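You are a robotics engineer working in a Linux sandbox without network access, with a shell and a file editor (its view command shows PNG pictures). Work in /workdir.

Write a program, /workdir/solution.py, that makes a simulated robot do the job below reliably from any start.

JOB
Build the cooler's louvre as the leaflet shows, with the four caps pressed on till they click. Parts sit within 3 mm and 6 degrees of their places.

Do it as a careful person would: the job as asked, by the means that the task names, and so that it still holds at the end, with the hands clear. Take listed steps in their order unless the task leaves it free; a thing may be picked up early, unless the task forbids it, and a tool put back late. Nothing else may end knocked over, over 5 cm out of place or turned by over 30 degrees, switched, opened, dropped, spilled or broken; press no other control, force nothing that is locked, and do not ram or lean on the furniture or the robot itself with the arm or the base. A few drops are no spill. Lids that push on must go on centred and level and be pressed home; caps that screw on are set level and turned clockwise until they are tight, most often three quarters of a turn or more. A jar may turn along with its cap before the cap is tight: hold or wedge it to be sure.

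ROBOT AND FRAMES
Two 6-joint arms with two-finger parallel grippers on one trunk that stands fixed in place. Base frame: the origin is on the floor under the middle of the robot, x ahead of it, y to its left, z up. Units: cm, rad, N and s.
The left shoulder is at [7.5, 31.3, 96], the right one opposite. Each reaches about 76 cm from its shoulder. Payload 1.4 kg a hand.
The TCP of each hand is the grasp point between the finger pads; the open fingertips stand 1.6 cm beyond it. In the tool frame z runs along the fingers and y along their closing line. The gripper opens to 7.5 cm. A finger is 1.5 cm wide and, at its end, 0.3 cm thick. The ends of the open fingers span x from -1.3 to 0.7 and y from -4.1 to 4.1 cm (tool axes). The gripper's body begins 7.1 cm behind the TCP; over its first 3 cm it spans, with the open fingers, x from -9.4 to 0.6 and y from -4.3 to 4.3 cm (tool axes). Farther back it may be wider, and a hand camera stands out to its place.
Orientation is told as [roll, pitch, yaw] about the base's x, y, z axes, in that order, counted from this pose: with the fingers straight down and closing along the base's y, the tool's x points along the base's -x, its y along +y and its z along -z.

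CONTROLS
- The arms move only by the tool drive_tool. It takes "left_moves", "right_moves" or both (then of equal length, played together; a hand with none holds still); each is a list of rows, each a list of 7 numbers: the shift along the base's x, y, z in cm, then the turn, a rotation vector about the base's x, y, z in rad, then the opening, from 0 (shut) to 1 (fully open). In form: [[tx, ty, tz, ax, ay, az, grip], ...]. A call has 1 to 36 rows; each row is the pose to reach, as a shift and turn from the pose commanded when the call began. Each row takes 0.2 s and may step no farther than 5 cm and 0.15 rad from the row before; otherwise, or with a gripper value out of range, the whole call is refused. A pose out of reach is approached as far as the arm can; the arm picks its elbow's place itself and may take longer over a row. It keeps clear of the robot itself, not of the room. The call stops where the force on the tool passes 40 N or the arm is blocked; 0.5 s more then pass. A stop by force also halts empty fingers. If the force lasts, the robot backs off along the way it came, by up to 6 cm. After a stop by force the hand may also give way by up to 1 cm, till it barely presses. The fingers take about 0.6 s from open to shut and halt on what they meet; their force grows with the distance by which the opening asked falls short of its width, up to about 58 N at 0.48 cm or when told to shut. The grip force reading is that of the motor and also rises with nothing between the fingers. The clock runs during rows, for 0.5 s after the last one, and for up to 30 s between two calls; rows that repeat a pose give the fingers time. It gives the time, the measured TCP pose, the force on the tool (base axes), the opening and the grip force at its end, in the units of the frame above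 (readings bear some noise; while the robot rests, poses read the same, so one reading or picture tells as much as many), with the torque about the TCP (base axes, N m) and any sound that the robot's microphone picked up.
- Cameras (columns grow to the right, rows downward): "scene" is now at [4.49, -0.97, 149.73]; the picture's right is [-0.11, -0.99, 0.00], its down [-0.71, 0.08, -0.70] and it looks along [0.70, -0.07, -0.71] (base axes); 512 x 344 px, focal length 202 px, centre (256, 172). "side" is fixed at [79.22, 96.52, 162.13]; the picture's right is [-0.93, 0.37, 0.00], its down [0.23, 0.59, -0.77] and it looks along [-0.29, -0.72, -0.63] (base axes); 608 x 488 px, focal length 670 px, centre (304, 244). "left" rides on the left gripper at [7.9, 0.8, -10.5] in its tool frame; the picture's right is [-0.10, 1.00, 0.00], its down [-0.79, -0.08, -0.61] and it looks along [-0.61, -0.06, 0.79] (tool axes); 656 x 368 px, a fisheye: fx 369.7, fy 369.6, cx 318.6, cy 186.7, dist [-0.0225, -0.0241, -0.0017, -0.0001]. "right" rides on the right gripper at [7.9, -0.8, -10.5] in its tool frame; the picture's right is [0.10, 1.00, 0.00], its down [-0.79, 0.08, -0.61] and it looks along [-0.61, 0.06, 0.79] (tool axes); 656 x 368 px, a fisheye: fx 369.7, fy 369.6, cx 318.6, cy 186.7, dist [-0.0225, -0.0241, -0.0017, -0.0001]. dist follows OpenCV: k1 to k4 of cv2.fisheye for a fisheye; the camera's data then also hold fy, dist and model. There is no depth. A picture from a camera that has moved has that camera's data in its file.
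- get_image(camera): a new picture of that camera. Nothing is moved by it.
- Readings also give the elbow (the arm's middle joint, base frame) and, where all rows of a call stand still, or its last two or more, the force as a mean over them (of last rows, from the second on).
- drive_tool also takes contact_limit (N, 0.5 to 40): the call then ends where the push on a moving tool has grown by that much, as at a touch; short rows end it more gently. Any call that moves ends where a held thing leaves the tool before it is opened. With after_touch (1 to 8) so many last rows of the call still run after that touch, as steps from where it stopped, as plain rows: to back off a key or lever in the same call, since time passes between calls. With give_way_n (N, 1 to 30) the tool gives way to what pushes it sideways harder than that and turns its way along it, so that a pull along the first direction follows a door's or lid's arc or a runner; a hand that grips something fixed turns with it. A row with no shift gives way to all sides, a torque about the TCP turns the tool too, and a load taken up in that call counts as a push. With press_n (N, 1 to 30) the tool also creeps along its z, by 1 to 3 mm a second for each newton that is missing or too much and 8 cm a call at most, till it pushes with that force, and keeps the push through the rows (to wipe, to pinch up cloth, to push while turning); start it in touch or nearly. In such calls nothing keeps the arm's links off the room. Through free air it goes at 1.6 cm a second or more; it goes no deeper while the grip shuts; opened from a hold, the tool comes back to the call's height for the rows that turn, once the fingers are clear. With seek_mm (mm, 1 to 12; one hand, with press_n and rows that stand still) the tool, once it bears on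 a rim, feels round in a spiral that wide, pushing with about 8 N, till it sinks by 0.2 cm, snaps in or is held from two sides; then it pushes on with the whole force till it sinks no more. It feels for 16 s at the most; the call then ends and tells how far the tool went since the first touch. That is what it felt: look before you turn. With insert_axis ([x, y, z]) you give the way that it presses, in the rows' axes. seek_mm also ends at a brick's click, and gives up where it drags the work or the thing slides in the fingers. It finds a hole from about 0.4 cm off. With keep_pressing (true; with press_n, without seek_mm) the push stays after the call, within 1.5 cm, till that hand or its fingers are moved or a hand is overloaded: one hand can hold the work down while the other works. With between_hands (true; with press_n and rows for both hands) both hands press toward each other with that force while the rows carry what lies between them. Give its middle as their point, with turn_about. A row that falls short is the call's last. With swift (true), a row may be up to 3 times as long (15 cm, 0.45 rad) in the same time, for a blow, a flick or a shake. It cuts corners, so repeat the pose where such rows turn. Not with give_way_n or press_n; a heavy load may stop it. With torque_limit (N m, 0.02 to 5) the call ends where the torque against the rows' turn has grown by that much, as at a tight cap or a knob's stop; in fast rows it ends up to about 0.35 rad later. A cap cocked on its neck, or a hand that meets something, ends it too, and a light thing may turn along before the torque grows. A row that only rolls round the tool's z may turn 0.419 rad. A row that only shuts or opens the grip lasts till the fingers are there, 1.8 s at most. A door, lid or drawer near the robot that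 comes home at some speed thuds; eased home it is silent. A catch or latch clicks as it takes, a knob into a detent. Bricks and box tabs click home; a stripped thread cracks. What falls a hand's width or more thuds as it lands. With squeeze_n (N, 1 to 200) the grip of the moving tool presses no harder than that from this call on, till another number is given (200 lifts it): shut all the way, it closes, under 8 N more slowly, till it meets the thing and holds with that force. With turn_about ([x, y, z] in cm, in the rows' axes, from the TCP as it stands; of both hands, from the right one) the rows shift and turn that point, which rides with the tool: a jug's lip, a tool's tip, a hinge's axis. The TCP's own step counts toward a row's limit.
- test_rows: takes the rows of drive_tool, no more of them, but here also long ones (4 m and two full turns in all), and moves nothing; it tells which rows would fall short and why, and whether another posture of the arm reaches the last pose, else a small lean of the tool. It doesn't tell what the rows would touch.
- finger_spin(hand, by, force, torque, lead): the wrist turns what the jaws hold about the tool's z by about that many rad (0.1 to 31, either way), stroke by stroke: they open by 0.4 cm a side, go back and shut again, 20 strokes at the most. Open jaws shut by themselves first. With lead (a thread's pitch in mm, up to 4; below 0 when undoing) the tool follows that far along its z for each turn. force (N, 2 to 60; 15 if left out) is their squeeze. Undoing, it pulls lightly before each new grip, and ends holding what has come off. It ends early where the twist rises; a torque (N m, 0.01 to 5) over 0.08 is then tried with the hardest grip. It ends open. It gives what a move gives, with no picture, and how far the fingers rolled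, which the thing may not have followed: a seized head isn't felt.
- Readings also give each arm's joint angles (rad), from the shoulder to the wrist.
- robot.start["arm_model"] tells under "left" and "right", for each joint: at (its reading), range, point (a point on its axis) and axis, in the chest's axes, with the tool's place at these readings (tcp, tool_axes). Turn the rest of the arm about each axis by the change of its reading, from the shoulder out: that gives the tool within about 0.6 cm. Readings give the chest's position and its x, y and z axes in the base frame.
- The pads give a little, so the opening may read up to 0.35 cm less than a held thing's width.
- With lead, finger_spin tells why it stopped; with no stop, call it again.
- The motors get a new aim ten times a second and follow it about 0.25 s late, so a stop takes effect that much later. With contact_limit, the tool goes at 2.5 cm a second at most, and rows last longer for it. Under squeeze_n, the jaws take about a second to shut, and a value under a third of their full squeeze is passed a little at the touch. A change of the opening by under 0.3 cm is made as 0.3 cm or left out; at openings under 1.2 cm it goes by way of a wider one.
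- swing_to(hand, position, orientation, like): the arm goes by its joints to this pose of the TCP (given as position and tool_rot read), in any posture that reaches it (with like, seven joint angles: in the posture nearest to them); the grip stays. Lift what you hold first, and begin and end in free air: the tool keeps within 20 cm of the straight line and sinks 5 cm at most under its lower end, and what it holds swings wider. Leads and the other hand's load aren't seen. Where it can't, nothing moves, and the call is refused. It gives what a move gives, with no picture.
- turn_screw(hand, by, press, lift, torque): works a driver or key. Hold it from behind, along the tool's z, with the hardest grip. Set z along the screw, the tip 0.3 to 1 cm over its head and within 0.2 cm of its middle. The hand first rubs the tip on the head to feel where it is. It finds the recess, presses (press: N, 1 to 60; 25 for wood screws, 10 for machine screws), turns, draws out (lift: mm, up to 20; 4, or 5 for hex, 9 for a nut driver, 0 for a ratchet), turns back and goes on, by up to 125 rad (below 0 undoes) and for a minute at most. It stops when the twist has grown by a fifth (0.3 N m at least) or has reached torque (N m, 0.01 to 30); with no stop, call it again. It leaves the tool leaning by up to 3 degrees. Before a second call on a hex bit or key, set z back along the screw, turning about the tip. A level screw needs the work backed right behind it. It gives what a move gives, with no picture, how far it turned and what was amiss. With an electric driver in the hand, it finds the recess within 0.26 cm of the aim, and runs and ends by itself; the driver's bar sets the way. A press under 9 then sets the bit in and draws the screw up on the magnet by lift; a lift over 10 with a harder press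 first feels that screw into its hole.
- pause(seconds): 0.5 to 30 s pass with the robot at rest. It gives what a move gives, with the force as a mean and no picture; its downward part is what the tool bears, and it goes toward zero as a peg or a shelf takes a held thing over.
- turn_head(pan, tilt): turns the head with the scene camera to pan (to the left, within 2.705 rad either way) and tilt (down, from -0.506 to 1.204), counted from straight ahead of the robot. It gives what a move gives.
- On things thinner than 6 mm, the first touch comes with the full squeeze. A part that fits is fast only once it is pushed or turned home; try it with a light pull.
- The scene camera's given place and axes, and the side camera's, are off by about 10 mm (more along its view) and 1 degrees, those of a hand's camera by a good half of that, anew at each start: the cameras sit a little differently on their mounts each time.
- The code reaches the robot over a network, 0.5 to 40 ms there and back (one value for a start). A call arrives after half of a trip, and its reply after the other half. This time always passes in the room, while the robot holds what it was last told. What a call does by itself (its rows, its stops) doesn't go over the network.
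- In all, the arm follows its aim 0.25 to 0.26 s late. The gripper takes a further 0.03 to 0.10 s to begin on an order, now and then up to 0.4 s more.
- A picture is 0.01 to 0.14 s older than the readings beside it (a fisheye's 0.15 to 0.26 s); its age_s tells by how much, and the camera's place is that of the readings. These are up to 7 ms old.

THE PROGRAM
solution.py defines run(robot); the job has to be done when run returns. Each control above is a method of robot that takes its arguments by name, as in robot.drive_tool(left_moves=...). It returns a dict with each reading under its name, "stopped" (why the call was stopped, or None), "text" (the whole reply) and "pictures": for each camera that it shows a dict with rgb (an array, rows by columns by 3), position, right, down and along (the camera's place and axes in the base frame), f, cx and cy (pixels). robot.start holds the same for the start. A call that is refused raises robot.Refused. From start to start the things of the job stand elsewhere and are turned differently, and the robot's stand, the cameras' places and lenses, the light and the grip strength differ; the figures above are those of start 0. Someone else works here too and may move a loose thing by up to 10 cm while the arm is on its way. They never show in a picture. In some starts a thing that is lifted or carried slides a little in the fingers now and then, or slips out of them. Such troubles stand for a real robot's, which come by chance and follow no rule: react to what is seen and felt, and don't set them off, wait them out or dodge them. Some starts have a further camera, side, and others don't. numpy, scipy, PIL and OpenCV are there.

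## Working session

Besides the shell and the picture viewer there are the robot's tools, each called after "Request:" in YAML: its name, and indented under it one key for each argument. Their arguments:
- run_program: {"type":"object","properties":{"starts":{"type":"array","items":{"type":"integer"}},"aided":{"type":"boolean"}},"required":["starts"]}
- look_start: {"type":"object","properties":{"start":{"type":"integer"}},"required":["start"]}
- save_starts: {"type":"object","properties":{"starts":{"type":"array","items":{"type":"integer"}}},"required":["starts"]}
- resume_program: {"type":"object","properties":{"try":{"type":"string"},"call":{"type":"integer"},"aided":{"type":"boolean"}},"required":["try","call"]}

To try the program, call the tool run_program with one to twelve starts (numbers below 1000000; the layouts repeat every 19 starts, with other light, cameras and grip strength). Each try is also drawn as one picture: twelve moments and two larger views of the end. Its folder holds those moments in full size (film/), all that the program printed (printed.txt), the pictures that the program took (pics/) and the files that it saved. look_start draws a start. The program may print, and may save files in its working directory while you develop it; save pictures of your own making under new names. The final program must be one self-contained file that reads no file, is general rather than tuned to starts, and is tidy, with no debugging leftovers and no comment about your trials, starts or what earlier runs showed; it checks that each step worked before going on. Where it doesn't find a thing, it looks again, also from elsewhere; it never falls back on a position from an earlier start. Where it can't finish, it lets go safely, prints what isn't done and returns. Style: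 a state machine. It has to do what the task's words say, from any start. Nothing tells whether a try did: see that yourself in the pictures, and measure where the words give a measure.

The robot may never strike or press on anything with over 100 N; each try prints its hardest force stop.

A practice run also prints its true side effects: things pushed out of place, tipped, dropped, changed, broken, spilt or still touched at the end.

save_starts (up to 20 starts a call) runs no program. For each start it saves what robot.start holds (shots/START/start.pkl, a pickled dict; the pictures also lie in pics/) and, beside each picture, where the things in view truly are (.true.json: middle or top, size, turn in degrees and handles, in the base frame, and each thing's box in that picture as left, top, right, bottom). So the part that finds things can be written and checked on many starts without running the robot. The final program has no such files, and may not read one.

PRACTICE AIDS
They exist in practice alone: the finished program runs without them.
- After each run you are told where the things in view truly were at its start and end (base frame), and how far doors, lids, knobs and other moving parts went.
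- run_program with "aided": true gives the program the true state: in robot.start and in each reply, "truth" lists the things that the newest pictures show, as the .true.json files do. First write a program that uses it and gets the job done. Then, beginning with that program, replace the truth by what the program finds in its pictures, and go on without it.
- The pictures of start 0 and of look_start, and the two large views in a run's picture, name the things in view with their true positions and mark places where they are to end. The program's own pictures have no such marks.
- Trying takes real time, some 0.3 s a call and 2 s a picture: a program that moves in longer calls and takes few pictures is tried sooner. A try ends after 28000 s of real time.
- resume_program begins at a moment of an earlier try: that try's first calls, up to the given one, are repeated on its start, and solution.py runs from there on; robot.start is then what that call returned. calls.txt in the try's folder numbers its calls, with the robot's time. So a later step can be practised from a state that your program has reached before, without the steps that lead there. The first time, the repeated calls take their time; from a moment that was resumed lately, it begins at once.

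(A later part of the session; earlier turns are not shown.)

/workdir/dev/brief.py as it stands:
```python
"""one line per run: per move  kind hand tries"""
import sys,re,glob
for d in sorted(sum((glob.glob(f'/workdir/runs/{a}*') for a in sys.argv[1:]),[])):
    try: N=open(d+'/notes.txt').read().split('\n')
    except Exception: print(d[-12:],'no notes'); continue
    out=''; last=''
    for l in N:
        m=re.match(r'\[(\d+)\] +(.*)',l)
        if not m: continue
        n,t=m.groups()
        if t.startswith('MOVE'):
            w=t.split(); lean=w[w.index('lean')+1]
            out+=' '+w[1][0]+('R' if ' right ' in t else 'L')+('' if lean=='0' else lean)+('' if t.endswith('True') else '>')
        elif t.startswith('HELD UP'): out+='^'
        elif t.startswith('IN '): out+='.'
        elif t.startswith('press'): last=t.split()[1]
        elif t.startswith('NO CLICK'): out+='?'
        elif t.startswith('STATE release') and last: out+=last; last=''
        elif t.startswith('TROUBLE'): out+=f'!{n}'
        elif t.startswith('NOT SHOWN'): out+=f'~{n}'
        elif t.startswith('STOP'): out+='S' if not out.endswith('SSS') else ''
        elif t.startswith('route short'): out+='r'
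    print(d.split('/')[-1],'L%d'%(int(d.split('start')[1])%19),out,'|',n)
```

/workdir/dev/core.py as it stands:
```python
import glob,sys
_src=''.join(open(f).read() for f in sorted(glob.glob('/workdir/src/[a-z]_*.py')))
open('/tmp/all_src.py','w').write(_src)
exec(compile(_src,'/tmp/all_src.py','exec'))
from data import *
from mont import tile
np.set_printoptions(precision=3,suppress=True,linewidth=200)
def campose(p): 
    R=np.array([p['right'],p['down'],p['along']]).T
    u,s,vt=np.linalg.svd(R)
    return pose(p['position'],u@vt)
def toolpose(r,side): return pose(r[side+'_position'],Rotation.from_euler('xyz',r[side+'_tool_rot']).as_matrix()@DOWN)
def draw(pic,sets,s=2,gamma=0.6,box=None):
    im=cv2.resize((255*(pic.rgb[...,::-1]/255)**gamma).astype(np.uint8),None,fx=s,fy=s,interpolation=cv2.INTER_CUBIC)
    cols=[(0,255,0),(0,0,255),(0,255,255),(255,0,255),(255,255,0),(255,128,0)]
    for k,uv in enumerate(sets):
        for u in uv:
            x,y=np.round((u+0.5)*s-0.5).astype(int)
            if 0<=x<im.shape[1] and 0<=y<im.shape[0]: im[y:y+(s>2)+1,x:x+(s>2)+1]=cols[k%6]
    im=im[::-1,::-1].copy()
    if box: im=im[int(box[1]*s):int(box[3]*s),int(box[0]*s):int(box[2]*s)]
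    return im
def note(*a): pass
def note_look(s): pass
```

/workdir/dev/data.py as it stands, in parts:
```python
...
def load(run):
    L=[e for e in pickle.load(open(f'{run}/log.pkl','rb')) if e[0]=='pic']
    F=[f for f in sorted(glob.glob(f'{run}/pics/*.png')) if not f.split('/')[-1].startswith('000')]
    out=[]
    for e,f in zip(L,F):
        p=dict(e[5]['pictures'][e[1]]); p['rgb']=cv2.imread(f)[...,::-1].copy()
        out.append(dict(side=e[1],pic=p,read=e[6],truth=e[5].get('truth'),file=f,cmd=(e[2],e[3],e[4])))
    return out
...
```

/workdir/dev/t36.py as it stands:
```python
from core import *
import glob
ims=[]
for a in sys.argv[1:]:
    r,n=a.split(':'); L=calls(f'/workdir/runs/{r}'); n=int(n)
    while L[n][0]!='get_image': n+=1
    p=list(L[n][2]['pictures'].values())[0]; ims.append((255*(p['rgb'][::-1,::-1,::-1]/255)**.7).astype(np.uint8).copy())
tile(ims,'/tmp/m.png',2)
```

Request:
run_program:
  starts: [89,109,110,111,107,116,117,140]

```text
start 89: the program ran to its end; ended at 1102 s after 534 calls; force stops 0; side effects: none; picture: runs/025_start89/film.png
truly, at the start (base frame, cm): vane middle [55.3, 45.1, 76.3], turned -85.0 degrees; vane middle [55.6, 42.3, 76.3], turned -85.0 degrees; vane middle [55.9, 39.5, 76.3], turned -85.0 degrees; vane middle [56.1, 36.7, 76.3], turned -85.0 degrees; vane middle [56.4, 33.9, 76.3], turned -85.0 degrees; vane middle [56.7, 31.1, 76.3], turned -85.0 degrees; vane middle [57.0, 28.3, 76.3], turned -85.0 degrees; vane middle [57.2, 25.5, 76.3], turned -85.0 degrees; link bar middle [43.3, -38.6, 76.1], turned -78.0 degrees; keeper strip middle [52.2, -27.0, 75.7], turned -93.0 degrees; keeper strip middle [57.6, -27.2, 75.7], turned -93.0 degrees; press cap middle [38.6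, -0.1, 74.8], turned -5.0 degrees; press cap middle [38.9, -8.3, 74.8], turned 101.0 degrees; press cap middle [60.9, -42.6, 74.8], turned -101.0 degrees; strip rest middle [54.9, -27.1, 74.6], turned -93.0 degrees; vane stand middle [56.3, 35.3, 74.7], turned -85.0 degrees
truly, at the end (base frame, cm): vane middle [55.0, 9.1, 77.1], turned -88.0 degrees; vane middle [55.2, 3.5, 77.1], turned -88.0 degrees; vane middle [55.5, -2.1, 77.1], turned -88.0 degrees; vane middle [55.5, -4.9, 77.1], turned -88.0 degrees; vane middle [55.1, 33.7, 76.3], turned -84.0 degrees; vane middle [55.4, 0.7, 77.1], turned -88.0 degrees; vane middle [55.2, 6.3, 77.1], turned -88.0 degrees; vane middle [54.9, 11.9, 77.1], turned -88.0 degrees; link bar middle [43.3, -38.6, 76.1], turned -78.0 degrees; keeper strip middle [52.1, -26.9, 75.7], turned -93.0 degrees; keeper strip middle [57.6, -27.2, 75.7], turned -93.0 degrees; press cap middle [38.6, -0.1, 74.8], turned -5.0 degrees; press cap middle [44.3, -20.4, 74.8], turned -11.0 degrees; press cap middle [38.9, -8.3, 74.8], turned 101.0 degrees; press cap middle [60.9, -42.6, 74.8], turned -101.0 degrees; vane stand middle [56.3, 35.2, 74.7], turned -84.0 degrees
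A step failed: the vane slipped out of the fingers.
A step failed: the vane does not sit in its seat.
No vane that a hand can bring to its seat was found.
Not done: 1 x vane, 1 x link bar, 2 x keeper strip, 4 x cap

start 109: the program ran to its end; ended at 984 s after 478 calls; force stops 0; side effects: none; picture: runs/025_start109/film.png
truly, at the start (base frame, cm): vane middle [43.4, 44.7, 75.9], turned -76.0 degrees; vane middle [44.1, 42.0, 75.9], turned -76.0 degrees; vane middle [44.8, 39.3, 75.9], turned -76.0 degrees; vane middle [45.4, 36.6, 75.9], turned -76.0 degrees; vane middle [46.1, 33.8, 75.9], turned -76.0 degrees; vane middle [46.8, 31.1, 75.9], turned -76.0 degrees; vane middle [47.4, 28.4, 75.9], turned -76.0 degrees; vane middle [48.1, 25.7, 75.9], turned -76.0 degrees; link bar middle [38.4, 9.3, 75.7], turned -76.0 degrees; keeper strip middle [51.2, -29.2, 75.3], turned -89.0 degrees; keeper strip middle [56.6, -29.1, 75.3], turned -89.0 degrees; press cap middle [62.3, -18.7, 74.4], turned 15.0 degrees; press cap middle [39.7, -11.4, 74.4], turned -5.0 degrees; press cap middle [45.1, -34.1, 74.4], turned 157.0 degrees; press cap middle [71.2, -43.0, 74.4], turned -34.0 degrees; strip rest middle [53.9, -29.2, 74.2], turned -89.0 degrees
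truly, at the end (base frame, cm): vane middle [52.8, 1.5, 76.6], turned -91.0 degrees; vane middle [52.7, -4.2, 76.6], turned -91.0 degrees; vane middle [52.7, -7.0, 76.6], turned -91.0 degrees; vane middle [52.7, -1.4, 76.6], turned -91.0 degrees; vane middle [52.8, 4.2, 76.6], turned -91.0 degrees; vane middle [52.8, 7.1, 76.6], turned -91.0 degrees; vane middle [52.9, 9.9, 76.6], turned -91.0 degrees; vane middle [52.9, 12.7, 76.6], turned -91.0 degrees; link bar middle [52.8, 2.8, 78.0], turned -91.0 degrees; keeper strip middle [60.3, 2.7, 78.7], turned -91.0 degrees; keeper strip middle [45.3, 3.0, 78.7], turned -91.0 degrees; press cap middle [45.5, 15.2, 80.0], turned 50.0 degrees; press cap middle [60.5, 14.9, 80.0], turned 17.0 degrees; press cap middle [60.1, -9.5, 80.0], turned 177.0 degrees; press cap middle [45.1, -9.2, 80.0], turned 0.0 degrees; vane stand middle [45.8, 35.1, 74.3], turned -76.0 degrees
The louvre is built.

start 110: the program ran to its end; ended at 966 s after 469 calls; force stops 0; side effects: none; picture: runs/025_start110/film.png
truly, at the start (base frame, cm): vane middle [53.5, 38.6, 77.2], turned -82.0 degrees; vane middle [53.9, 35.9, 77.2], turned -82.0 degrees; vane middle [54.3, 33.1, 77.2], turned -82.0 degrees; vane middle [54.7, 30.3, 77.2], turned -82.0 degrees; vane middle [55.1, 27.6, 77.2], turned -82.0 degrees; vane middle [55.5, 24.8, 77.2], turned -82.0 degrees; vane middle [55.9, 22.0, 77.2], turned -82.0 degrees; vane middle [56.3, 19.2, 77.2], turned -82.0 degrees; link bar middle [40.4, -26.7, 77.0], turned 76.0 degrees; keeper strip middle [46.3, -33.3, 76.6], turned -92.0 degrees; keeper strip middle [51.7, -33.5, 76.6], turned -92.0 degrees; press cap middle [40.9, -3.8, 75.7], turned 171.0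 degrees; press cap middle [67.4, -34.6, 75.7], turned -93.0 degrees; strip rest middle [49.0, -33.4, 75.5], turned -92.0 degrees; vane stand middle [54.9, 28.9, 75.7], turned -82.0 degrees
truly, at the end (base frame, cm): vane middle [55.8, -8.6, 78.0], turned -93.0 degrees; vane middle [55.7, -11.4, 78.0], turned -93.0 degrees; vane middle [55.9, -5.8, 78.0], turned -93.0 degrees; vane middle [56.1, -3.0, 78.0], turned -93.0 degrees; vane middle [56.2, -0.2, 78.0], turned -92.0 degrees; vane middle [56.4, 2.6, 78.0], turned -92.0 degrees; vane middle [56.5, 5.4, 78.0], turned -93.0 degrees; vane middle [56.6, 8.2, 78.0], turned -93.0 degrees; link bar middle [56.2, -1.6, 79.4], turned 87.0 degrees; keeper strip middle [63.6, -1.8, 80.0], turned -93.0 degrees; keeper strip middle [48.7, -1.2, 80.0], turned 87.0 degrees; press cap middle [48.1, -13.4, 81.3], turned 92.0 degrees; press cap middle [64.2, 10.3, 81.3], turned -160.0 degrees; press cap middle [49.2, 11.0, 81.3], turned 83.0 degrees; press cap middle [63.1, -14.1, 81.5], turned -59.0 degrees; strip rest middle [49.0, -33.4, 75.5], turned -92.0 degrees
The louvre is built.

start 111: the program ran to its end; ended at 922 s after 419 calls; force stops 0; side effects: none; picture: runs/025_start111/film.png
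truly, at the start (base frame, cm): vane middle [56.1, 38.3, 77.1], turned -113.0 degrees; vane middle [55.0, 35.8, 77.1], turned -113.0 degrees; vane middle [53.9, 33.2, 77.1], turned -113.0 degrees; vane middle [52.8, 30.6, 77.1], turned -113.0 degrees; vane middle [51.7, 28.0, 77.1], turned -113.0 degrees; vane middle [50.6, 25.5, 77.1], turned -113.0 degrees; vane middle [49.5, 22.9, 77.1], turned -113.0 degrees; vane middle [48.4, 20.3, 77.1], turned -113.0 degrees; link bar middle [39.0, -29.8, 76.9], turned 86.0 degrees; keeper strip middle [52.9, -37.5, 76.5], turned -83.0 degrees; keeper strip middle [58.3, -36.8, 76.5], turned -83.0 degrees; press cap middle [69.6, -36.1, 75.6], turned -88.0 degrees; press cap middle [68.6, -30.9, 75.6], turned 46.0 degrees; press cap middle [45.6, -22.4, 75.6], turned 172.0 degrees; press cap middle [72.7, -19.8, 75.6], turned -109.0 degrees; strip rest middle [55.6, -37.1, 75.4], turned -83.0 degrees
truly, at the end (base frame, cm): vane middle [55.8, -0.3, 77.9], turned -93.0 degrees; vane middle [55.6, -3.2, 77.9], turned -93.0 degrees; vane middle [54.2, 34.0, 77.1], turned -113.0 degrees; vane middle [55.4, -5.9, 77.9], turned -93.0 degrees; vane middle [52.0, 28.8, 77.1], turned -112.0 degrees; vane middle [55.3, -8.8, 77.9], turned -93.0 degrees; vane middle [55.2, -11.5, 77.9], turned -93.0 degrees; vane middle [55.0, -14.3, 77.9], turned -93.0 degrees; link bar middle [39.0, -29.8, 76.9], turned 86.0 degrees; keeper strip middle [52.9, -37.5, 76.5], turned -83.0 degrees; keeper strip middle [58.3, -36.8, 76.5], turned -83.0 degrees; press cap middle [69.6, -36.1, 75.6], turned -88.0 degrees; press cap middle [68.6, -30.9, 75.6], turned 46.0 degrees; press cap middle [45.6, -22.4, 75.6], turned 172.0 degrees; press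 cap middle [72.7, -19.8, 75.6], turned -109.0 degrees; vane stand middle [52.5, 30.0, 75.6], turned -113.0 degrees
A step failed: the vane is not where it was.
A step failed: the vane is not where it was.
No vane that a hand can bring to its seat was found.
Not done: 2 x vane, 1 x link bar, 2 x keeper strip, 4 x cap

start 107: the program ran to its end; ended at 1128 s after 541 calls; force stops 0; side effects: none; picture: runs/025_start107/film.png
truly, at the start (base frame, cm): vane middle [55.5, 42.6, 76.7], turned -93.0 degrees; vane middle [55.4, 39.8, 76.7], turned -93.0 degrees; vane middle [55.2, 37.0, 76.7], turned -93.0 degrees; vane middle [55.1, 34.2, 76.7], turned -93.0 degrees; vane middle [54.9, 31.4, 76.7], turned -93.0 degrees; vane middle [54.8, 28.6, 76.7], turned -93.0 degrees; vane middle [54.6, 25.8, 76.7], turned -93.0 degrees; vane middle [54.5, 23.0, 76.7], turned -93.0 degrees; link bar middle [40.3, -37.8, 76.5], turned -94.0 degrees; keeper strip middle [46.8, -37.3, 76.1], turned -105.0 degrees; keeper strip middle [52.1, -38.7, 76.1], turned -105.0 degrees; press cap middle [68.5, -20.0, 75.2], turned -128.0 degrees; press cap middle [47.9, -20.3, 75.2], turned 39.0 degrees; press cap middle [65.3, -15.0, 75.2], turned -144.0 degrees; press cap middle [60.3, -51.7, 75.2], turned 154.0 degrees; strip rest middle [49.4, -38.0, 75.0], turned -105.0 degrees
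truly, at the end (base frame, cm): vane middle [54.8, 8.0, 77.5], turned -94.0 degrees; vane middle [54.6, 5.2, 77.5], turned -94.0 degrees; vane middle [54.4, 2.4, 77.5], turned -94.0 degrees; vane middle [54.0, -3.2, 77.5], turned -94.0 degrees; vane middle [53.6, -8.7, 77.5], turned -94.0 degrees; vane middle [53.4, -11.5, 77.5], turned -94.0 degrees; vane middle [53.8, -5.9, 77.5], turned -94.0 degrees; vane middle [54.2, -0.4, 77.5], turned -94.0 degrees; link bar middle [54.2, -1.7, 78.9], turned -94.0 degrees; keeper strip middle [61.7, -2.3, 79.5], turned -94.0 degrees; keeper strip middle [46.7, -1.2, 79.5], turned -94.0 degrees; press cap middle [60.8, -14.4, 80.8], turned -118.0 degrees; press cap middle [62.5, 9.9, 80.8], turned 37.0 degrees; press cap middle [47.6, 10.9, 80.8], turned -123.0 degrees; press cap middle [45.9, -13.4, 80.8], turned 176.0 degrees; strip rest middle [49.4, -38.0, 75.0], turned -105.0 degrees
A step failed: the cap is not where it was.
A step failed: the cap is not where it was.
The louvre is built.

start 116: the program ran to its end; ended at 1169 s after 545 calls; force stops 0; side effects: none; picture: runs/025_start116/film.png
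truly, at the start (base frame, cm): vane middle [55.1, 33.2, 75.7], turned -82.0 degrees; vane middle [55.5, 30.4, 75.7], turned -82.0 degrees; vane middle [55.9, 27.7, 75.7], turned -82.0 degrees; vane middle [56.3, 24.9, 75.7], turned -82.0 degrees; vane middle [56.7, 22.1, 75.7], turned -82.0 degrees; vane middle [57.1, 19.3, 75.7], turned -82.0 degrees; vane middle [57.5, 16.6, 75.7], turned -82.0 degrees; vane middle [57.9, 13.8, 75.7], turned -82.0 degrees; link bar middle [44.1, -29.8, 75.5], turned -96.0 degrees; keeper strip middle [54.7, -40.9, 75.1], turned -90.0 degrees; keeper strip middle [60.1, -40.9, 75.1], turned -90.0 degrees; press cap middle [74.1, -23.7, 74.2], turned -151.0 degrees; press cap middle [52.2, -21.7, 74.2], turned -174.0 degrees; press cap middle [49.4, -31.0, 74.2], turned -56.0 degrees; strip rest middle [57.4, -40.9, 74.0], turned -90.0 degrees
truly, at the end (base frame, cm): vane middle [55.7, -15.3, 76.5], turned -95.0 degrees; vane middle [55.9, -12.5, 76.5], turned -95.0 degrees; vane middle [56.2, -9.7, 76.5], turned -95.0 degrees; vane middle [56.4, -7.0, 76.5], turned -95.0 degrees; vane middle [56.7, -4.2, 76.5], turned -95.0 degrees; vane middle [56.9, -1.3, 76.5], turned -95.0 degrees; vane middle [57.2, 1.4, 76.5], turned -95.0 degrees; vane middle [57.4, 4.2, 76.5], turned -95.0 degrees; link bar middle [56.5, -5.5, 77.9], turned -95.0 degrees; keeper strip middle [64.1, -6.2, 78.5], turned -95.0 degrees; keeper strip middle [49.1, -4.8, 78.5], turned -95.0 degrees; press cap middle [50.1, 7.3, 79.8], turned -85.0 degrees; press cap middle [48.1, -17.0, 79.8], turned -67.0 degrees; press cap middle [63.0, -18.3, 79.8], turned -50.0 degrees; press cap middle [65.1, 6.0, 79.8], turned 64.0 degrees; strip rest middle [57.4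, -40.9, 74.0], turned -90.0 degrees
The louvre is built.

start 117: the program ran to its end; ended at 1442 s after 663 calls; force stops 0; side effects: none; picture: runs/025_start117/film.png
truly, at the start (base frame, cm): vane middle [58.4, 26.7, 76.4], turned -127.0 degrees; vane middle [56.8, 24.4, 76.4], turned -127.0 degrees; vane middle [55.1, 22.2, 76.4], turned -127.0 degrees; vane middle [53.4, 19.9, 76.4], turned -127.0 degrees; vane middle [51.8, 17.7, 76.4], turned -127.0 degrees; vane middle [50.1, 15.4, 76.4], turned -127.0 degrees; vane middle [48.4, 13.2, 76.4], turned -127.0 degrees; vane middle [46.8, 10.9, 76.4], turned -127.0 degrees; link bar middle [40.6, -56.8, 76.2], turned 70.0 degrees; keeper strip middle [51.1, -47.7, 75.8], turned -104.0 degrees; keeper strip middle [56.3, -49.0, 75.8], turned -104.0 degrees; press cap middle [45.7, -36.4, 74.9], turned -20.0 degrees; press cap middle [40.4, -13.2, 74.9], turned 58.0 degrees; press cap middle [36.2, -43.5, 74.9], turned -163.0 degrees; press cap middle [64.0, -39.2, 74.9], turned 88.0 degrees; strip rest middle [53.7, -48.4, 74.7], turned -104.0 degrees
truly, at the end (base frame, cm): vane middle [56.1, -6.7, 77.1], turned -97.0 degrees; vane middle [55.8, -9.5, 77.1], turned -97.0 degrees; vane middle [55.5, -12.3, 77.1], turned -97.0 degrees; vane middle [55.1, -15.0, 77.1], turned -97.0 degrees; vane middle [54.8, -17.8, 77.1], turned -97.0 degrees; vane middle [54.5, -20.6, 77.1], turned -97.0 degrees; vane middle [54.1, -23.4, 77.1], turned -97.0 degrees; vane middle [53.8, -26.2, 77.1], turned -97.0 degrees; link bar middle [54.9, -16.4, 78.5], turned 83.0 degrees; keeper strip middle [62.4, -17.4, 79.2], turned -97.0 degrees; keeper strip middle [47.4, -15.6, 79.2],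 turned -97.0 degrees; press cap middle [61.0, -29.4, 80.5], turned -11.0 degrees; press cap middle [46.1, -27.6, 80.5], turned 21.0 degrees; press cap middle [49.0, -3.4, 80.5], turned -115.0 degrees; press cap middle [63.8, -5.2, 80.5], turned 112.0 degrees; strip rest middle [53.7, -48.4, 74.7], turned -104.0 degrees
The louvre is built.

start 140: the program ran to its end; ended at 1515 s after 696 calls; force stops 0; side effects: none; picture: runs/025_start140/film.png
truly, at the start (base frame, cm): vane middle [56.8, 39.5, 77.3], turned -98.0 degrees; vane middle [56.4, 36.7, 77.3], turned -98.0 degrees; vane middle [56.0, 34.0, 77.3], turned -98.0 degrees; vane middle [55.6, 31.2, 77.3], turned -98.0 degrees; vane middle [55.2, 28.4, 77.3], turned -98.0 degrees; vane middle [54.8, 25.6, 77.3], turned -98.0 degrees; vane middle [54.4, 22.9, 77.3], turned -98.0 degrees; vane middle [54.0, 20.1, 77.3], turned -98.0 degrees; link bar middle [41.2, -32.6, 77.1], turned -97.0 degrees; keeper strip middle [49.8, -36.6, 76.7], turned -71.0 degrees; keeper strip middle [54.9, -34.8, 76.7], turned -71.0 degrees; press cap middle [68.9, -35.5, 75.8], turned -121.0 degrees; press cap middle [61.3, -51.8, 75.8], turned 52.0 degrees; press cap middle [78.4, -43.4, 75.8], turned -166.0 degrees; strip rest middle [52.3, -35.7, 75.6], turned -71.0 degrees; vane stand middle [55.4, 29.8, 75.7], turned -98.0 degrees
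truly, at the end (base frame, cm): vane middle [57.8, 7.1, 78.0], turned -92.0 degrees; vane middle [57.7, 4.3, 78.0], turned -92.0 degrees; vane middle [57.6, 1.5, 78.0], turned -92.0 degrees; vane middle [57.5, -1.3, 78.0], turned -92.0 degrees; vane middle [57.4, -4.1, 78.0], turned -92.0 degrees; vane middle [57.3, -9.7, 78.0], turned -92.0 degrees; vane middle [57.1, -12.5, 78.0], turned -92.0 degrees; vane middle [57.4, -6.9, 78.0], turned -92.0 degrees; link bar middle [57.5, -2.7, 79.4], turned -92.0 degrees; keeper strip middle [50.5, -35.8, 76.9], turned -70.0 degrees; keeper strip middle [64.9, -2.9, 80.1], turned -92.0 degrees; press cap middle [68.9, -35.5, 75.8], turned -121.0 degrees; press cap middle [67.5, -22.1, 75.8], turned 164.0 degrees; press cap middle [72.3, -39.3, 75.8], turned -145.0 degrees; strip rest middle [52.3, -35.7, 75.6], turned -71.0 degrees; vane stand middle [55.3, 29.6, 75.7], turned -98.0 degrees
A step failed: the keeper strip slipped out of the fingers.
A step failed: the keeper strip is not where it was.
A step failed: the keeper strip is not where it was.
No keeper strip that a hand can bring to its seat was found.
Not done: 1 x keeper strip, 4 x cap
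```

```bash
cd /workdir/dev && python3 brief.py 025; cd ../runs; tail -24 025_start110/notes.txt | cut -c1-200; grep -n -B5 "TROUBLE" 025_start111/notes.txt | cut -c1-200
```

```text
025_start107 L12  kR>. vL. vL. vL. vL. vL. vL. vL. vL. lR. kR-35. kR. cL.10 cR!399 cR.20 cR.15 cR!488 cR.20 | 541
025_start109 L14  vL. vL. vL. vL^. vL. vL. vL. vL^. lL. kR-35. kR. cL.20 cR.20 cR.20 cR.20 | 478
025_start110 L15  vL. vL. vL. vL. vL. vL. vL. vL. lR. kR-35. kR. cL^20 cR.5 cR^.30 cR.25 | 469
025_start111 L16  vL. vR. vL. vL. vL!125 vL. vL!202 vL. vL. | 419
025_start116 L2  cR>. vL. vR. cR>. vL. vL. vL. vL. vL. vL. vL. lR. kR-35. kR-35. cL.25 cL.20 cR^.15 cR.25 | 545
025_start117 L3  vL. vR. vL. vR. vL. vR. vL. vR. vL. vR. vL. vL. vL. lR. kR-35. kR-35^. cR.10 cR.15 cR.20 cR.20 | 663
025_start140 L7  kR>. vL. vR. vL. vL. vL. vL. vL. vL^ vL. lR. kR35S!438 kR35!490 kR35!511 kR35. | 696
025_start89 L13  kR>. cL>. vL.. vLS!166 vL. vL... vL^. vL. vL. vL.!406 vL. | 534
[442] down [ 0.22  0.1   0.4   0.   -0.01  0.  ] [-1.2 -0.2 -0.6]
[443] shut 1.49 28.60 [-0.04  0.04  0.16  0.01  0.   -0.  ]
[444] STATE carry
[448]   look r:F0.66/493 L0.68/2154 t0.61/61 l:F0.80/558 L0.84/2084 t0.87/33 c0.99 x [ 0.15  0.38 -0.07  0.01  0.22 -0.15  0.12  0.04 -0.02]
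[448] STATE set_in
[452] home 4 [0.04 0.03 0.05]
[454]   look r:F0.67/500 L0.64/1851 t0.66/61 l:F0.80/551 L0.84/2084 t0.88/30 c0.99 x [-0.01 -0.04 -0.    0.    0.01  0.    0.02  0.01  0.  ]
[454] line cap [-0.01  0.   -0.05 -0.    0.    0.  ] [-0.9  0.   0. ]
[455] lower 0.00 [-0.01  0.01  0.01 -0.    0.    0.  ] [ 1.1 -0.1  0.2]
[457]   look r:F0.66/474 L0.66/1853 t0.71/61 l:F0.80/540 L0.84/2084 t0.59/30 c0.99 x [-0.02  0.   -0.03  0.    0.    0.    0.01  0.01 -0.02]
[457] IN [-0.01  0.02  0.63 -0.    0.    0.  ] [ 1.1 -0.1  0.2]
[457] STATE press
[458] press 5 [ 46.26 -13.67  83.02] [-0.15  0.05  4.98] .0, 0.0], [-0.0001, 0.0, 1.0]]
[459] press 10 [ 46.2  -13.65  82.88] [-1.38 -0.21  9.52] .0, 0.0], [-0.0002, 0.0, 1.0]]
[460] press 15 [ 46.12 -13.73  82.72] [-1.53  0.18 13.7 ] 0001], [-0.0003, 0.0001, 1.0]]
[461] press 20 [ 45.97 -13.71  82.56] [-1.64 -0.33 17.64] 0001], [-0.0003, 0.0001, 1.0]]
[462] press 25 [ 45.69 -13.78  81.95] [-1.59 -0.63 21.  ] heard: snap
[463] STATE release
[467]   look r:F0.72/493 L0.62/2077 t0.72/96 l:F0.78/541 L0.84/2092 t0.76/88 c0.92 x [-0.03 -0.03  0.18 -0.05 -0.02  0.04 -0.01 -0.01  0.06]
[467] LEFT cap [-0.01 -0.01  0.06 -0.   -0.   -0.  ]
[467] STATE choose
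[467] STATE finish
[469] STATE report
[469] cpu 171.26
99-[123] LEFT vane [ 0.02  0.03 -0.06  0.    0.    0.  ]
100-[123] STATE choose
101-[123] MOVE vane left 1.20 lean 0 tilt 40.00 [51.22 28.33] [56.33 -5.43] True
102-[123] STATE take
103-[125]   look l:F0.79/700 L0.62/420 t0.39/249 c0.95 x [-0.09 -0.12  0.04 -0.66  0.02 -0.02]
104:[125] TROUBLE the vane is not where it was
--
134-[200] LEFT vane [ 0.14 -0.04  0.06 -0.   -0.05 -0.  ]
135-[200] STATE choose
136-[200] MOVE vane left 1.02 lean 0 tilt 35.00 [52.61 34.39] [56.35 -2.63] True
137-[200] STATE take
138-[202]   look l:F0.79/533 L0.63/557 t0.43/172 c0.99 x [-0.18 -0.05 -0.06 -0.01  0.54  0.01]
139:[202] TROUBLE the vane is not where it was
```

```bash
cd /workdir/runs; grep -n -B9 -A7 "TROUBLE" 025_start140/notes.txt | grep -v "^[0-9]*-left_\|STATE" | cut -c1-200; echo; grep -n -B9 "TROUBLE" 025_start89/notes.txt | grep -v "^[0-9]*-left_\|STATE"| cut -c1-200
```

```text
326-[435]   look r:F0.00/0 L0.00/0 t0.96/509 c1.00 x [ 0.06  0.03 -0.06  0.1   0.01 -0.01]
327-[435] take right keeper strip [ 0.04 -0.18 -0.15  0.01 -0.01 -0.  ]
328-[436] down [ 0.25  0.04 -0.21  0.   -0.01 -0.01] [-3.2 -2.3  4.2]
329-[437] shut 1.61 26.50 [-0.19  0.1  -0.28  0.01  0.01 -0.  ]
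330-[438] STOP right stopped in row 5 (right hand): the held thing left the tool; the commanded pose is now the measured one time_s: 871.3
335:[438] TROUBLE the keeper strip slipped out of the fingers
339-[457] found [8, 1, 1, 4] [ 65.09 -36.11]q0.97/247 c0.98 [ 68.16 -39.88]q0.96/239 c0.95 [ 56.72 -52.14]q0.89/234 c0.77 [ 64.16 -22.2 ]q0.85/269 c1.00
340-[470] found [8, 1, 1, 4] [ 65.09 -36.11]q0.97/247 c0.98 [ 68.16 -39.88]q0.96/239 c0.95 [ 56.72 -52.14]q0.89/234 c0.77 [ 64.16 -22.2 ]q0.85/269 c1.00
341-[488] found [8, 2, 1, 4] [ 65.09 -36.11]q0.97/247 c0.98 [ 68.16 -39.88]q0.96/239 c0.95 [ 56.72 -52.14]q0.89/234 c0.77 [ 64.16 -22.2 ]q0.85/269 c1.00
343-[488] MOVE keeper strip right 4.73 lean 35 tilt -0.00 [ 46.7  -35.61] [62.49 -3.55] True
345-[490]   look r:F0.00/0 L0.00/0 t0.36/406 c1.00 x [ 0.06 -0.13  0.23  0.1  -0.05  0.02]
346:[490] TROUBLE the keeper strip is not where it was
350-[509] found [8, 2, 1, 4] [ 65.09 -36.11]q0.97/247 c0.98 [ 68.16 -39.88]q0.96/239 c0.95 [ 56.72 -52.14]q0.89/234 c0.77 [ 64.16 -22.2 ]q0.85/269 c1.00
352-[509] MOVE keeper strip right 4.72 lean 35 tilt -0.00 [ 46.72 -35.65] [62.49 -3.55] True
354-[511]   look r:F0.00/0 L0.00/0 t0.33/408 c1.00 x [ 0.07 -0.06  0.08  0.13  0.01  0.01]
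355:[511] TROUBLE the keeper strip is not where it was
359-[530] found [8, 1, 1, 4] [ 65.09 -36.11]q0.97/247 c0.98 [ 68.16 -39.88]q0.96/239 c0.95 [ 56.72 -52.14]q0.89/234 c0.77 [ 64.16 -22.2 ]q0.85/269 c1.00
360-[543] found [8, 1, 1, 4] [ 65.09 -36.11]q0.97/247 c0.98 [ 68.16 -39.88]q0.96/239 c0.95 [ 56.72 -52.14]q0.89/234 c0.77 [ 64.16 -22.2 ]q0.85/269 c1.00
361-[561] found [8, 1, 1, 4] [ 65.09 -36.11]q0.97/247 c0.98 [ 68.16 -39.88]q0.96/239 c0.95 [ 56.72 -52.14]q0.89/234 c0.77 [ 64.16 -22.2 ]q0.85/269 c1.00

114-[162] take left vane [ 0.19 -0.02 -0.21  0.    0.   -0.  ]
115-[163] down [ 0.04 -0.05  0.19  0.   -0.01 -0.  ] [ 0.5  0.2 -0.1]
116-[164] shut 0.24 29.20 [-0.05  0.04  0.16  0.   -0.   -0.  ]
118-[166] STOP left stopped in row 5 (left hand): the held thing left the tool; the commanded pose is now the measured one time_s: 347.1
123:[166] TROUBLE the vane slipped out of the fingers
--
296-[397] line vane [-0.05  0.03 -0.04  0.   -0.    0.  ] [-0.5  0.5 -0.3]
297-[398] lower 1.71 [-0.11  0.03  1.73  0.    0.    0.  ] [-0.7 -0.5  0.3]
298-[399] lower 0.76 [-0.13 -0.01  0.71  0.    0.    0.  ] [-0.1  0.1  0.5]
299-[400] lower 0.00 [-0.    0.09  0.11  0.01 -0.01  0.  ] [ 0.8 -1.2  0.2]
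300-[402]   look l:F0.68/700 L0.40/837 t0.93/70 r:F0.70/641 L0.72/704 t0.62/106 c0.67 x [-0.01  0.06 -0.02  0.02  0.03 -0.03  0.   -0.03  0.02]
301-[402] IN [-0.05  0.06  0.16  0.01 -0.01  0.  ] [ 0.8 -1.2  0.2]
303-[406]   look l:F0.76/700 L0.45/838 t0.82/262 r:F0.75/700 L0.80/756 t0.38/96 c0.79 x [ 0.06 -0.04  0.04 -0.11 -0.14 -0.03  0.38 -1.61 -0.19]
304-[406] LEFT vane [ 0.38 -1.61 -0.19 -0.01 -0.12 -0.  ]
305:[406] TROUBLE the vane does not sit in its seat
```

```bash
cd /workdir/dev; cat > t41.py <<'E'
import pickle,sys
for a in sys.argv[1:]:
    r,side,n,m=a.split(':'); L=pickle.load(open(f'/workdir/runs/{r}/log.pkl','rb'))
    for k in range(int(n),int(m)+1):
        name,kw,rep=L[k]
        if name=='drive_tool': print(r,k,len(kw.get(side+'_moves',[])),rep['time_s'],rep[side+'_position'],rep[side+'_width'],rep[side+'_grip_force'],rep['text'].split('\n')[-1][:30] if 'heard' in rep['text'] else '',(rep['stopped'] or '')[:25])
E
python3 t41.py 025_start89:left:163:167 021_start89:right:23:27 025_start140:right:436:439; grep -n -A32 "MOVE cap right" ../runs/025_start110/notes.txt | grep -v "look\|STATE\|home" | cut -c1-170 | sed -n '1,36p'; python3 t36.py 025_start111:125 025_start111:202 025_start140:490 025_start89:168
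```

```text
025_start89 163 7 341.5 [53.79, 33.62, 76.98] 2.03 0.1  
025_start89 164 2 343.5 [53.89, 33.53, 77.01] 0.24 29.2  
025_start89 165 6 345.3 [53.4, 33.5, 80.19] 0.24 29.9  
025_start89 166 21 347.1 [54.66, 27.23, 88.94] 0.0 43.2  stopped in row 5 (left ha
025_start89 167 6 348.9 [54.59, 27.19, 92.13] 0.0 44.0  
021_start89 23 6 67.3 [52.01, -26.27, 76.56] 3.01 0.0  
021_start89 24 2 69.0 [51.91, -26.45, 76.36] 1.33 28.2  
021_start89 25 6 70.8 [51.74, -26.46, 79.63] 1.33 28.3  
021_start89 26 34 77.3 [50.69, -26.55, 88.3] 0.0 44.0  stopped in row 4 (right h
021_start89 27 5 79.0 [51.87, -26.24, 80.09] 0.0 43.7  
025_start140 436 6 867.9 [49.05, -36.46, 77.26] 3.11 0.0  
025_start140 437 2 869.6 [49.5, -36.5, 77.34] 1.61 26.5  
025_start140 438 7 871.3 [49.3, -36.45, 80.0] 0.0 40.2  stopped in row 5 (right h
025_start140 439 6 873.0 [49.11, -36.33, 83.49] 0.0 39.5  
314:[367] MOVE cap right 1.13 lean 0 tilt 35.00 [ 60.8  -22.19] [49.24 10.87] True
317-[369] take right cap [-0.23 -0.33 -2.81 -0.01  0.   -0.01]
320-[372] take right cap [ 0.03 -0.03 -0.1  -0.   -0.    0.  ]
321-[373] down [-0.01 -0.06 -0.01 -0.   -0.    0.  ] [-0.3 -0.1  0.2]
322-[374] shut 1.49 28.50 [ 0.    0.06  0.13  0.01 -0.   -0.  ]
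328-[384] line cap [ 0.09 -0.02  0.01  0.01  0.   -0.  ] [0.  0.3 0.8]
331-[388] line cap [-0.04 -0.04  0.06  0.    0.   -0.  ] [ 0.4 -0.8  0.7]
332-[389] lower 0.01 [ 0.06 -0.02  0.3  -0.   -0.01  0.  ] [-1.7 -0.4  1.2]
333-[390] lower 0.00 [ 0.06 -0.04  0.29 -0.   -0.01  0.  ] [-1.5 -0.8  1.8]
335-[392] IN [ 0.06 -0.01  0.9  -0.   -0.    0.  ] [-1.5 -0.8  1.8]
337-[393] press 5 [48.64 10.21 82.89] [-0.49 -1.    5.41] heard: snap
340-[398] LEFT cap [-0.05  0.    0.05 -0.    0.01  0.  ]
342:[398] MOVE cap right 1.21 lean 0 tilt 40.00 [ 66.   -35.34] [ 62.24 -14.65] True
345-[400] take right cap [-0.37 -0.21 -3.01 -0.    0.02 -0.  ]
348-[402] take right cap [-0.02  0.05 -0.04  0.    0.01 -0.  ]
349-[403] down [ 0.19  0.01  0.34  0.   -0.    0.  ] [-0.5 -0.3 -0.1]
350-[404] shut 1.51 28.50 [ 0.02 -0.03  0.22  0.    0.   -0.  ]
356-[415] line cap [ 0.01 -0.05 -0.1  -0.   -0.01 -0.  ] [1.  0.5 0.6]
357-[416] lower 0.00 [ 0.04 -0.    0.42 -0.   -0.01 -0.  ] [-1.7 -0.3  0.9]
359-[418] HELD UP [ 0.09 -0.02  1.13 -0.   -0.02  0.  ] [-1.7 -0.3  0.9]
362-[423] line cap [ 0.05  0.05 -0.06  0.   -0.01 -0.01] [ 0.4 -0.8  0.4]
363-[424] lower 0.00 [ 0.03 -0.01  0.27 -0.   -0.   -0.  ] [ 0.1  0.2 -0.2]
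365-[426] IN [-0.04 -0.01  0.94  0.   -0.01  0.  ] [ 0.1  0.2 -0.2]
367-[427] press 5 [ 61.3  -14.76  83.06] [0.09 0.4  4.02] 0, 1.0, 0.0], [0.0, 0.0, 1.0]]
368-[428] press 10 [ 61.27 -14.75  82.75] [-1.2 -0.5  9.5] .0, 0.0], [-0.0002, 0.0, 1.0]]
369-[429] press 15 [ 61.23 -14.79  82.55] [-1.49 -0.04 14.81] 0001], [-0.0004, 0.0001, 1.0]]
370-[430] press 20 [ 61.16 -14.81  82.14] [-1.99 -0.83 19.02] 0001], [-0.0004, 0.0001, 1.0]]
371-[431] press 25 [ 60.96 -14.92  81.77] [-2.51 -1.04 22.58] 0001], [-0.0005, 0.0001, 1.0]]
372-[432] press 30 [ 60.67 -14.85  81.03] [-3.32 -1.2  26.81] heard: snap
--
377:[437] MOVE cap right 1.39 lean 0 tilt 45.00 [ 67.81 -19.39] [ 47.29 -13.45] True
380-[439] take right cap [-0.08  0.06 -2.68  0.    0.02 -0.  ]
383-[441] take right cap [ 0.1   0.04  0.03 -0.01  0.    0.  ]
384-[442] down [ 0.22  0.1   0.4   0.   -0.01  0.  ] [-1.2 -0.2 -0.6]
385-[443] shut 1.49 28.60 [-0.04  0.04  0.16  0.01  0.   -0.  ]
391-[454] line cap [-0.01  0.   -0.05 -0.    0.    0.  ] [-0.9  0.   0. ]
```

View /tmp/m.png

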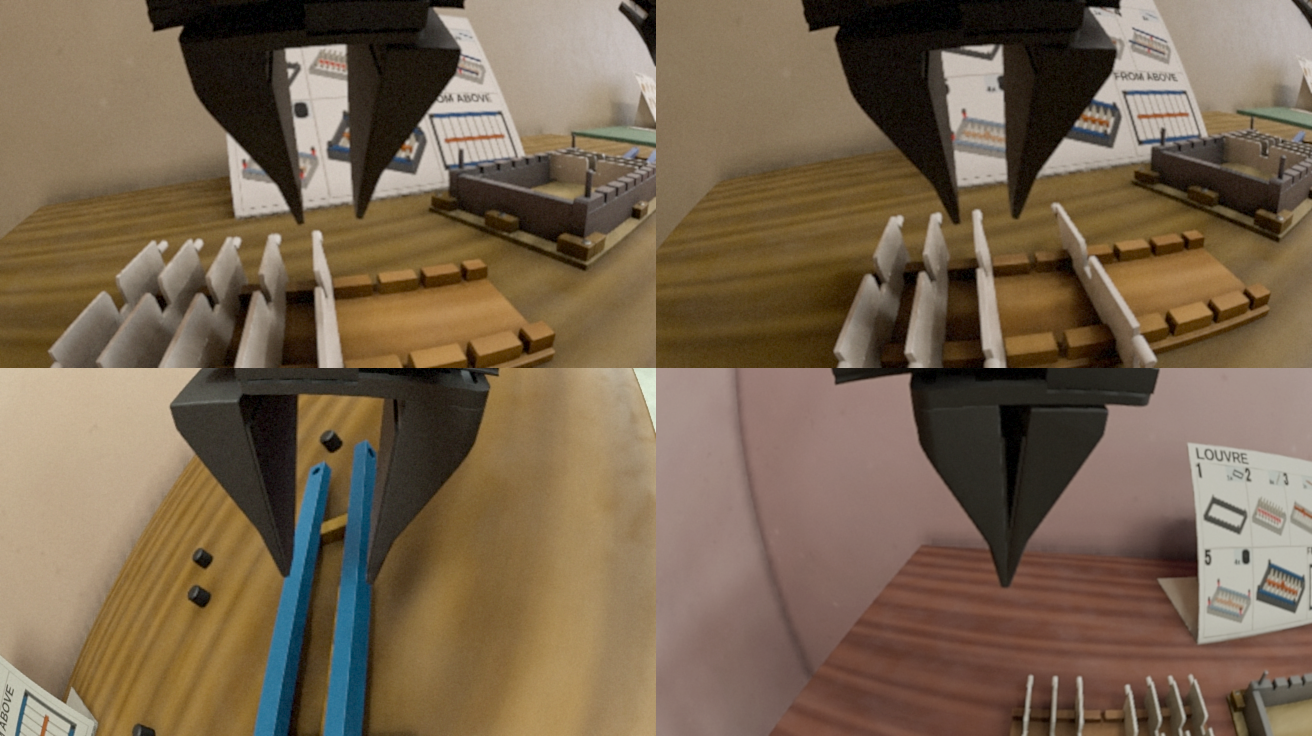

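```bash
cd /workdir/runs; sed -n '372,376p' 025_start110/notes.txt | cut -c1-200; grep -h "LEFT cap" 02[2-5]*/notes.txt | awk '{gsub(/[\[\]]/," "); print $6}' | sort -n | tr '\n' ' '; cd ../dev; python3 t41.py 025_start110:right:431:436 025_start110:right:461:466; cat zoom.py
```

```text
[432] press 30 [ 60.67 -14.85  81.03] [-3.32 -1.2  26.81] heard: snap
[433] STATE release
[437]   look r:F0.79/111 L0.79/1339 t0.64/98 l:F0.76/191 L0.77/1852 t0.86/84 c0.91 x [ 0.09  0.06  0.06 -0.07  0.06 -0.07 -0.   -0.01  0.22]
[437] LEFT cap [-0.   -0.01  0.22 -0.02  0.01  0.  ]
[437] STATE choose
-0.18 -0.18 -0.1 -0.1 -0.09 -0.09 -0.07 -0.06 -0.06 -0.02 -0. 0.01 0.01 0.03 0.03 0.03 0.04 0.04 0.04 0.04 0.04 0.05 0.05 0.05 0.05 0.05 0.05 0.05 0.05 0.05 0.06 0.06 0.06 0.06 0.06 0.06 0.06 0.06 0.06 0.06 0.06 0.07 0.07 0.07 0.07 0.07 0.07 0.07 0.08 0.08 0.08 0.08 0.08 0.08 0.08 0.08 0.08 0.08 0.08 0.08 0.08 0.08 0.08 0.09 0.09 0.09 0.09 0.09 0.09 0.09 0.09 0.09 0.09 0.09 0.09 0.09 0.09 0.09 0.09 0.09 0.09 0.09 0.09 0.09 0.1 0.1 0.1 0.1 0.1 0.1 0.1 0.1 0.1 0.1 0.1 0.11 0.11 0.11 0.12 0.12 0.12 0.12 0.12 0.12 0.13 0.13 0.15 0.21 0.22 025_start110 431 5 884.0 [62.42, -13.71, 81.41] 1.49 27.2  
025_start110 432 5 885.6 [62.13, -13.65, 80.67] 1.49 27.1 heard: snap 
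025_start110 433 21 890.3 [63.01, -13.44, 82.37] 1.48 26.4 heard: pop 
025_start110 434 2 891.2 [63.1, -13.53, 82.36] 2.77 0.1  
025_start110 435 9 893.5 [62.92, -13.58, 85.7] 2.77 0.1  
025_start110 461 5 946.7 [47.43, -13.22, 82.24] 1.49 28.1  
025_start110 462 5 948.2 [47.15, -13.3, 81.62] 1.49 27.9 heard: snap 
025_start110 463 15 951.7 [47.76, -13.08, 82.36] 1.49 27.9  
025_start110 464 2 953.3 [47.8, -13.12, 82.39] 2.79 0.0  
025_start110 465 8 955.4 [47.53, -13.22, 86.07] 2.79 0.0  
from off import *
def zoom(seen,pts,half=22,s=7):
    ims=[]
    for v in seen.views:
        for P in pts:
            c=v.picture.project(apply(inv(seen.tool(v)@v.hand.mount),P))
            if not v.picture.inside(c,0): continue
            x0,y0=np.round(c).astype(int)-half
            raw=cv2.copyMakeBorder((255*(v.picture.rgb[...,::-1]/255)**.7).astype(np.uint8),99,99,99,99,0)[y0+99:y0+99+2*half,x0+99:x0+99+2*half]
            a=cv2.resize(raw,None,fx=s,fy=s,interpolation=cv2.INTER_CUBIC); b=a.copy()
            for x in seen.fit.sights:
                if x.used and x.picture is v.picture:
                    for u in x.pixels(x.outline(seen.fit.sights,5000)[0]):
                        i,j=np.round((u-[x0,y0]+.5)*s-.5).astype(int)
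                        if 0<=i<len(a) and 0<=j<len(a): b[j:j+2,i:i+2]=(0,255,0) if x.key[1] is seen.world.frame else (0,0,255)
            ims.append(np.vstack([a[::-1,::-1],b[::-1,::-1]]))
    return ims
if __name__=='__main__':
    ims=[]
    for n in sys.argv[2:]:
        W,V,loose=snapshot(sys.argv[1],int(n)); t=list(loose)[0]; seen=Observation(W,V,loose); T=seen.pose(t)
        print(n,step_of(inv(W.frame.T)@T))
        pts={STRIP:[(-12.2,0,0),(12.2,0,0)],VANE:[(0,-6.6,1),(0,6.6,1)],LINK_BAR:[(-9.8,0,0),(9.8,0,0)],CAP:[(0,0,0)]}[t.kind]
        ims+=zoom(seen,apply(T,pts))
    tile(ims,'/tmp/m.png',4)
```

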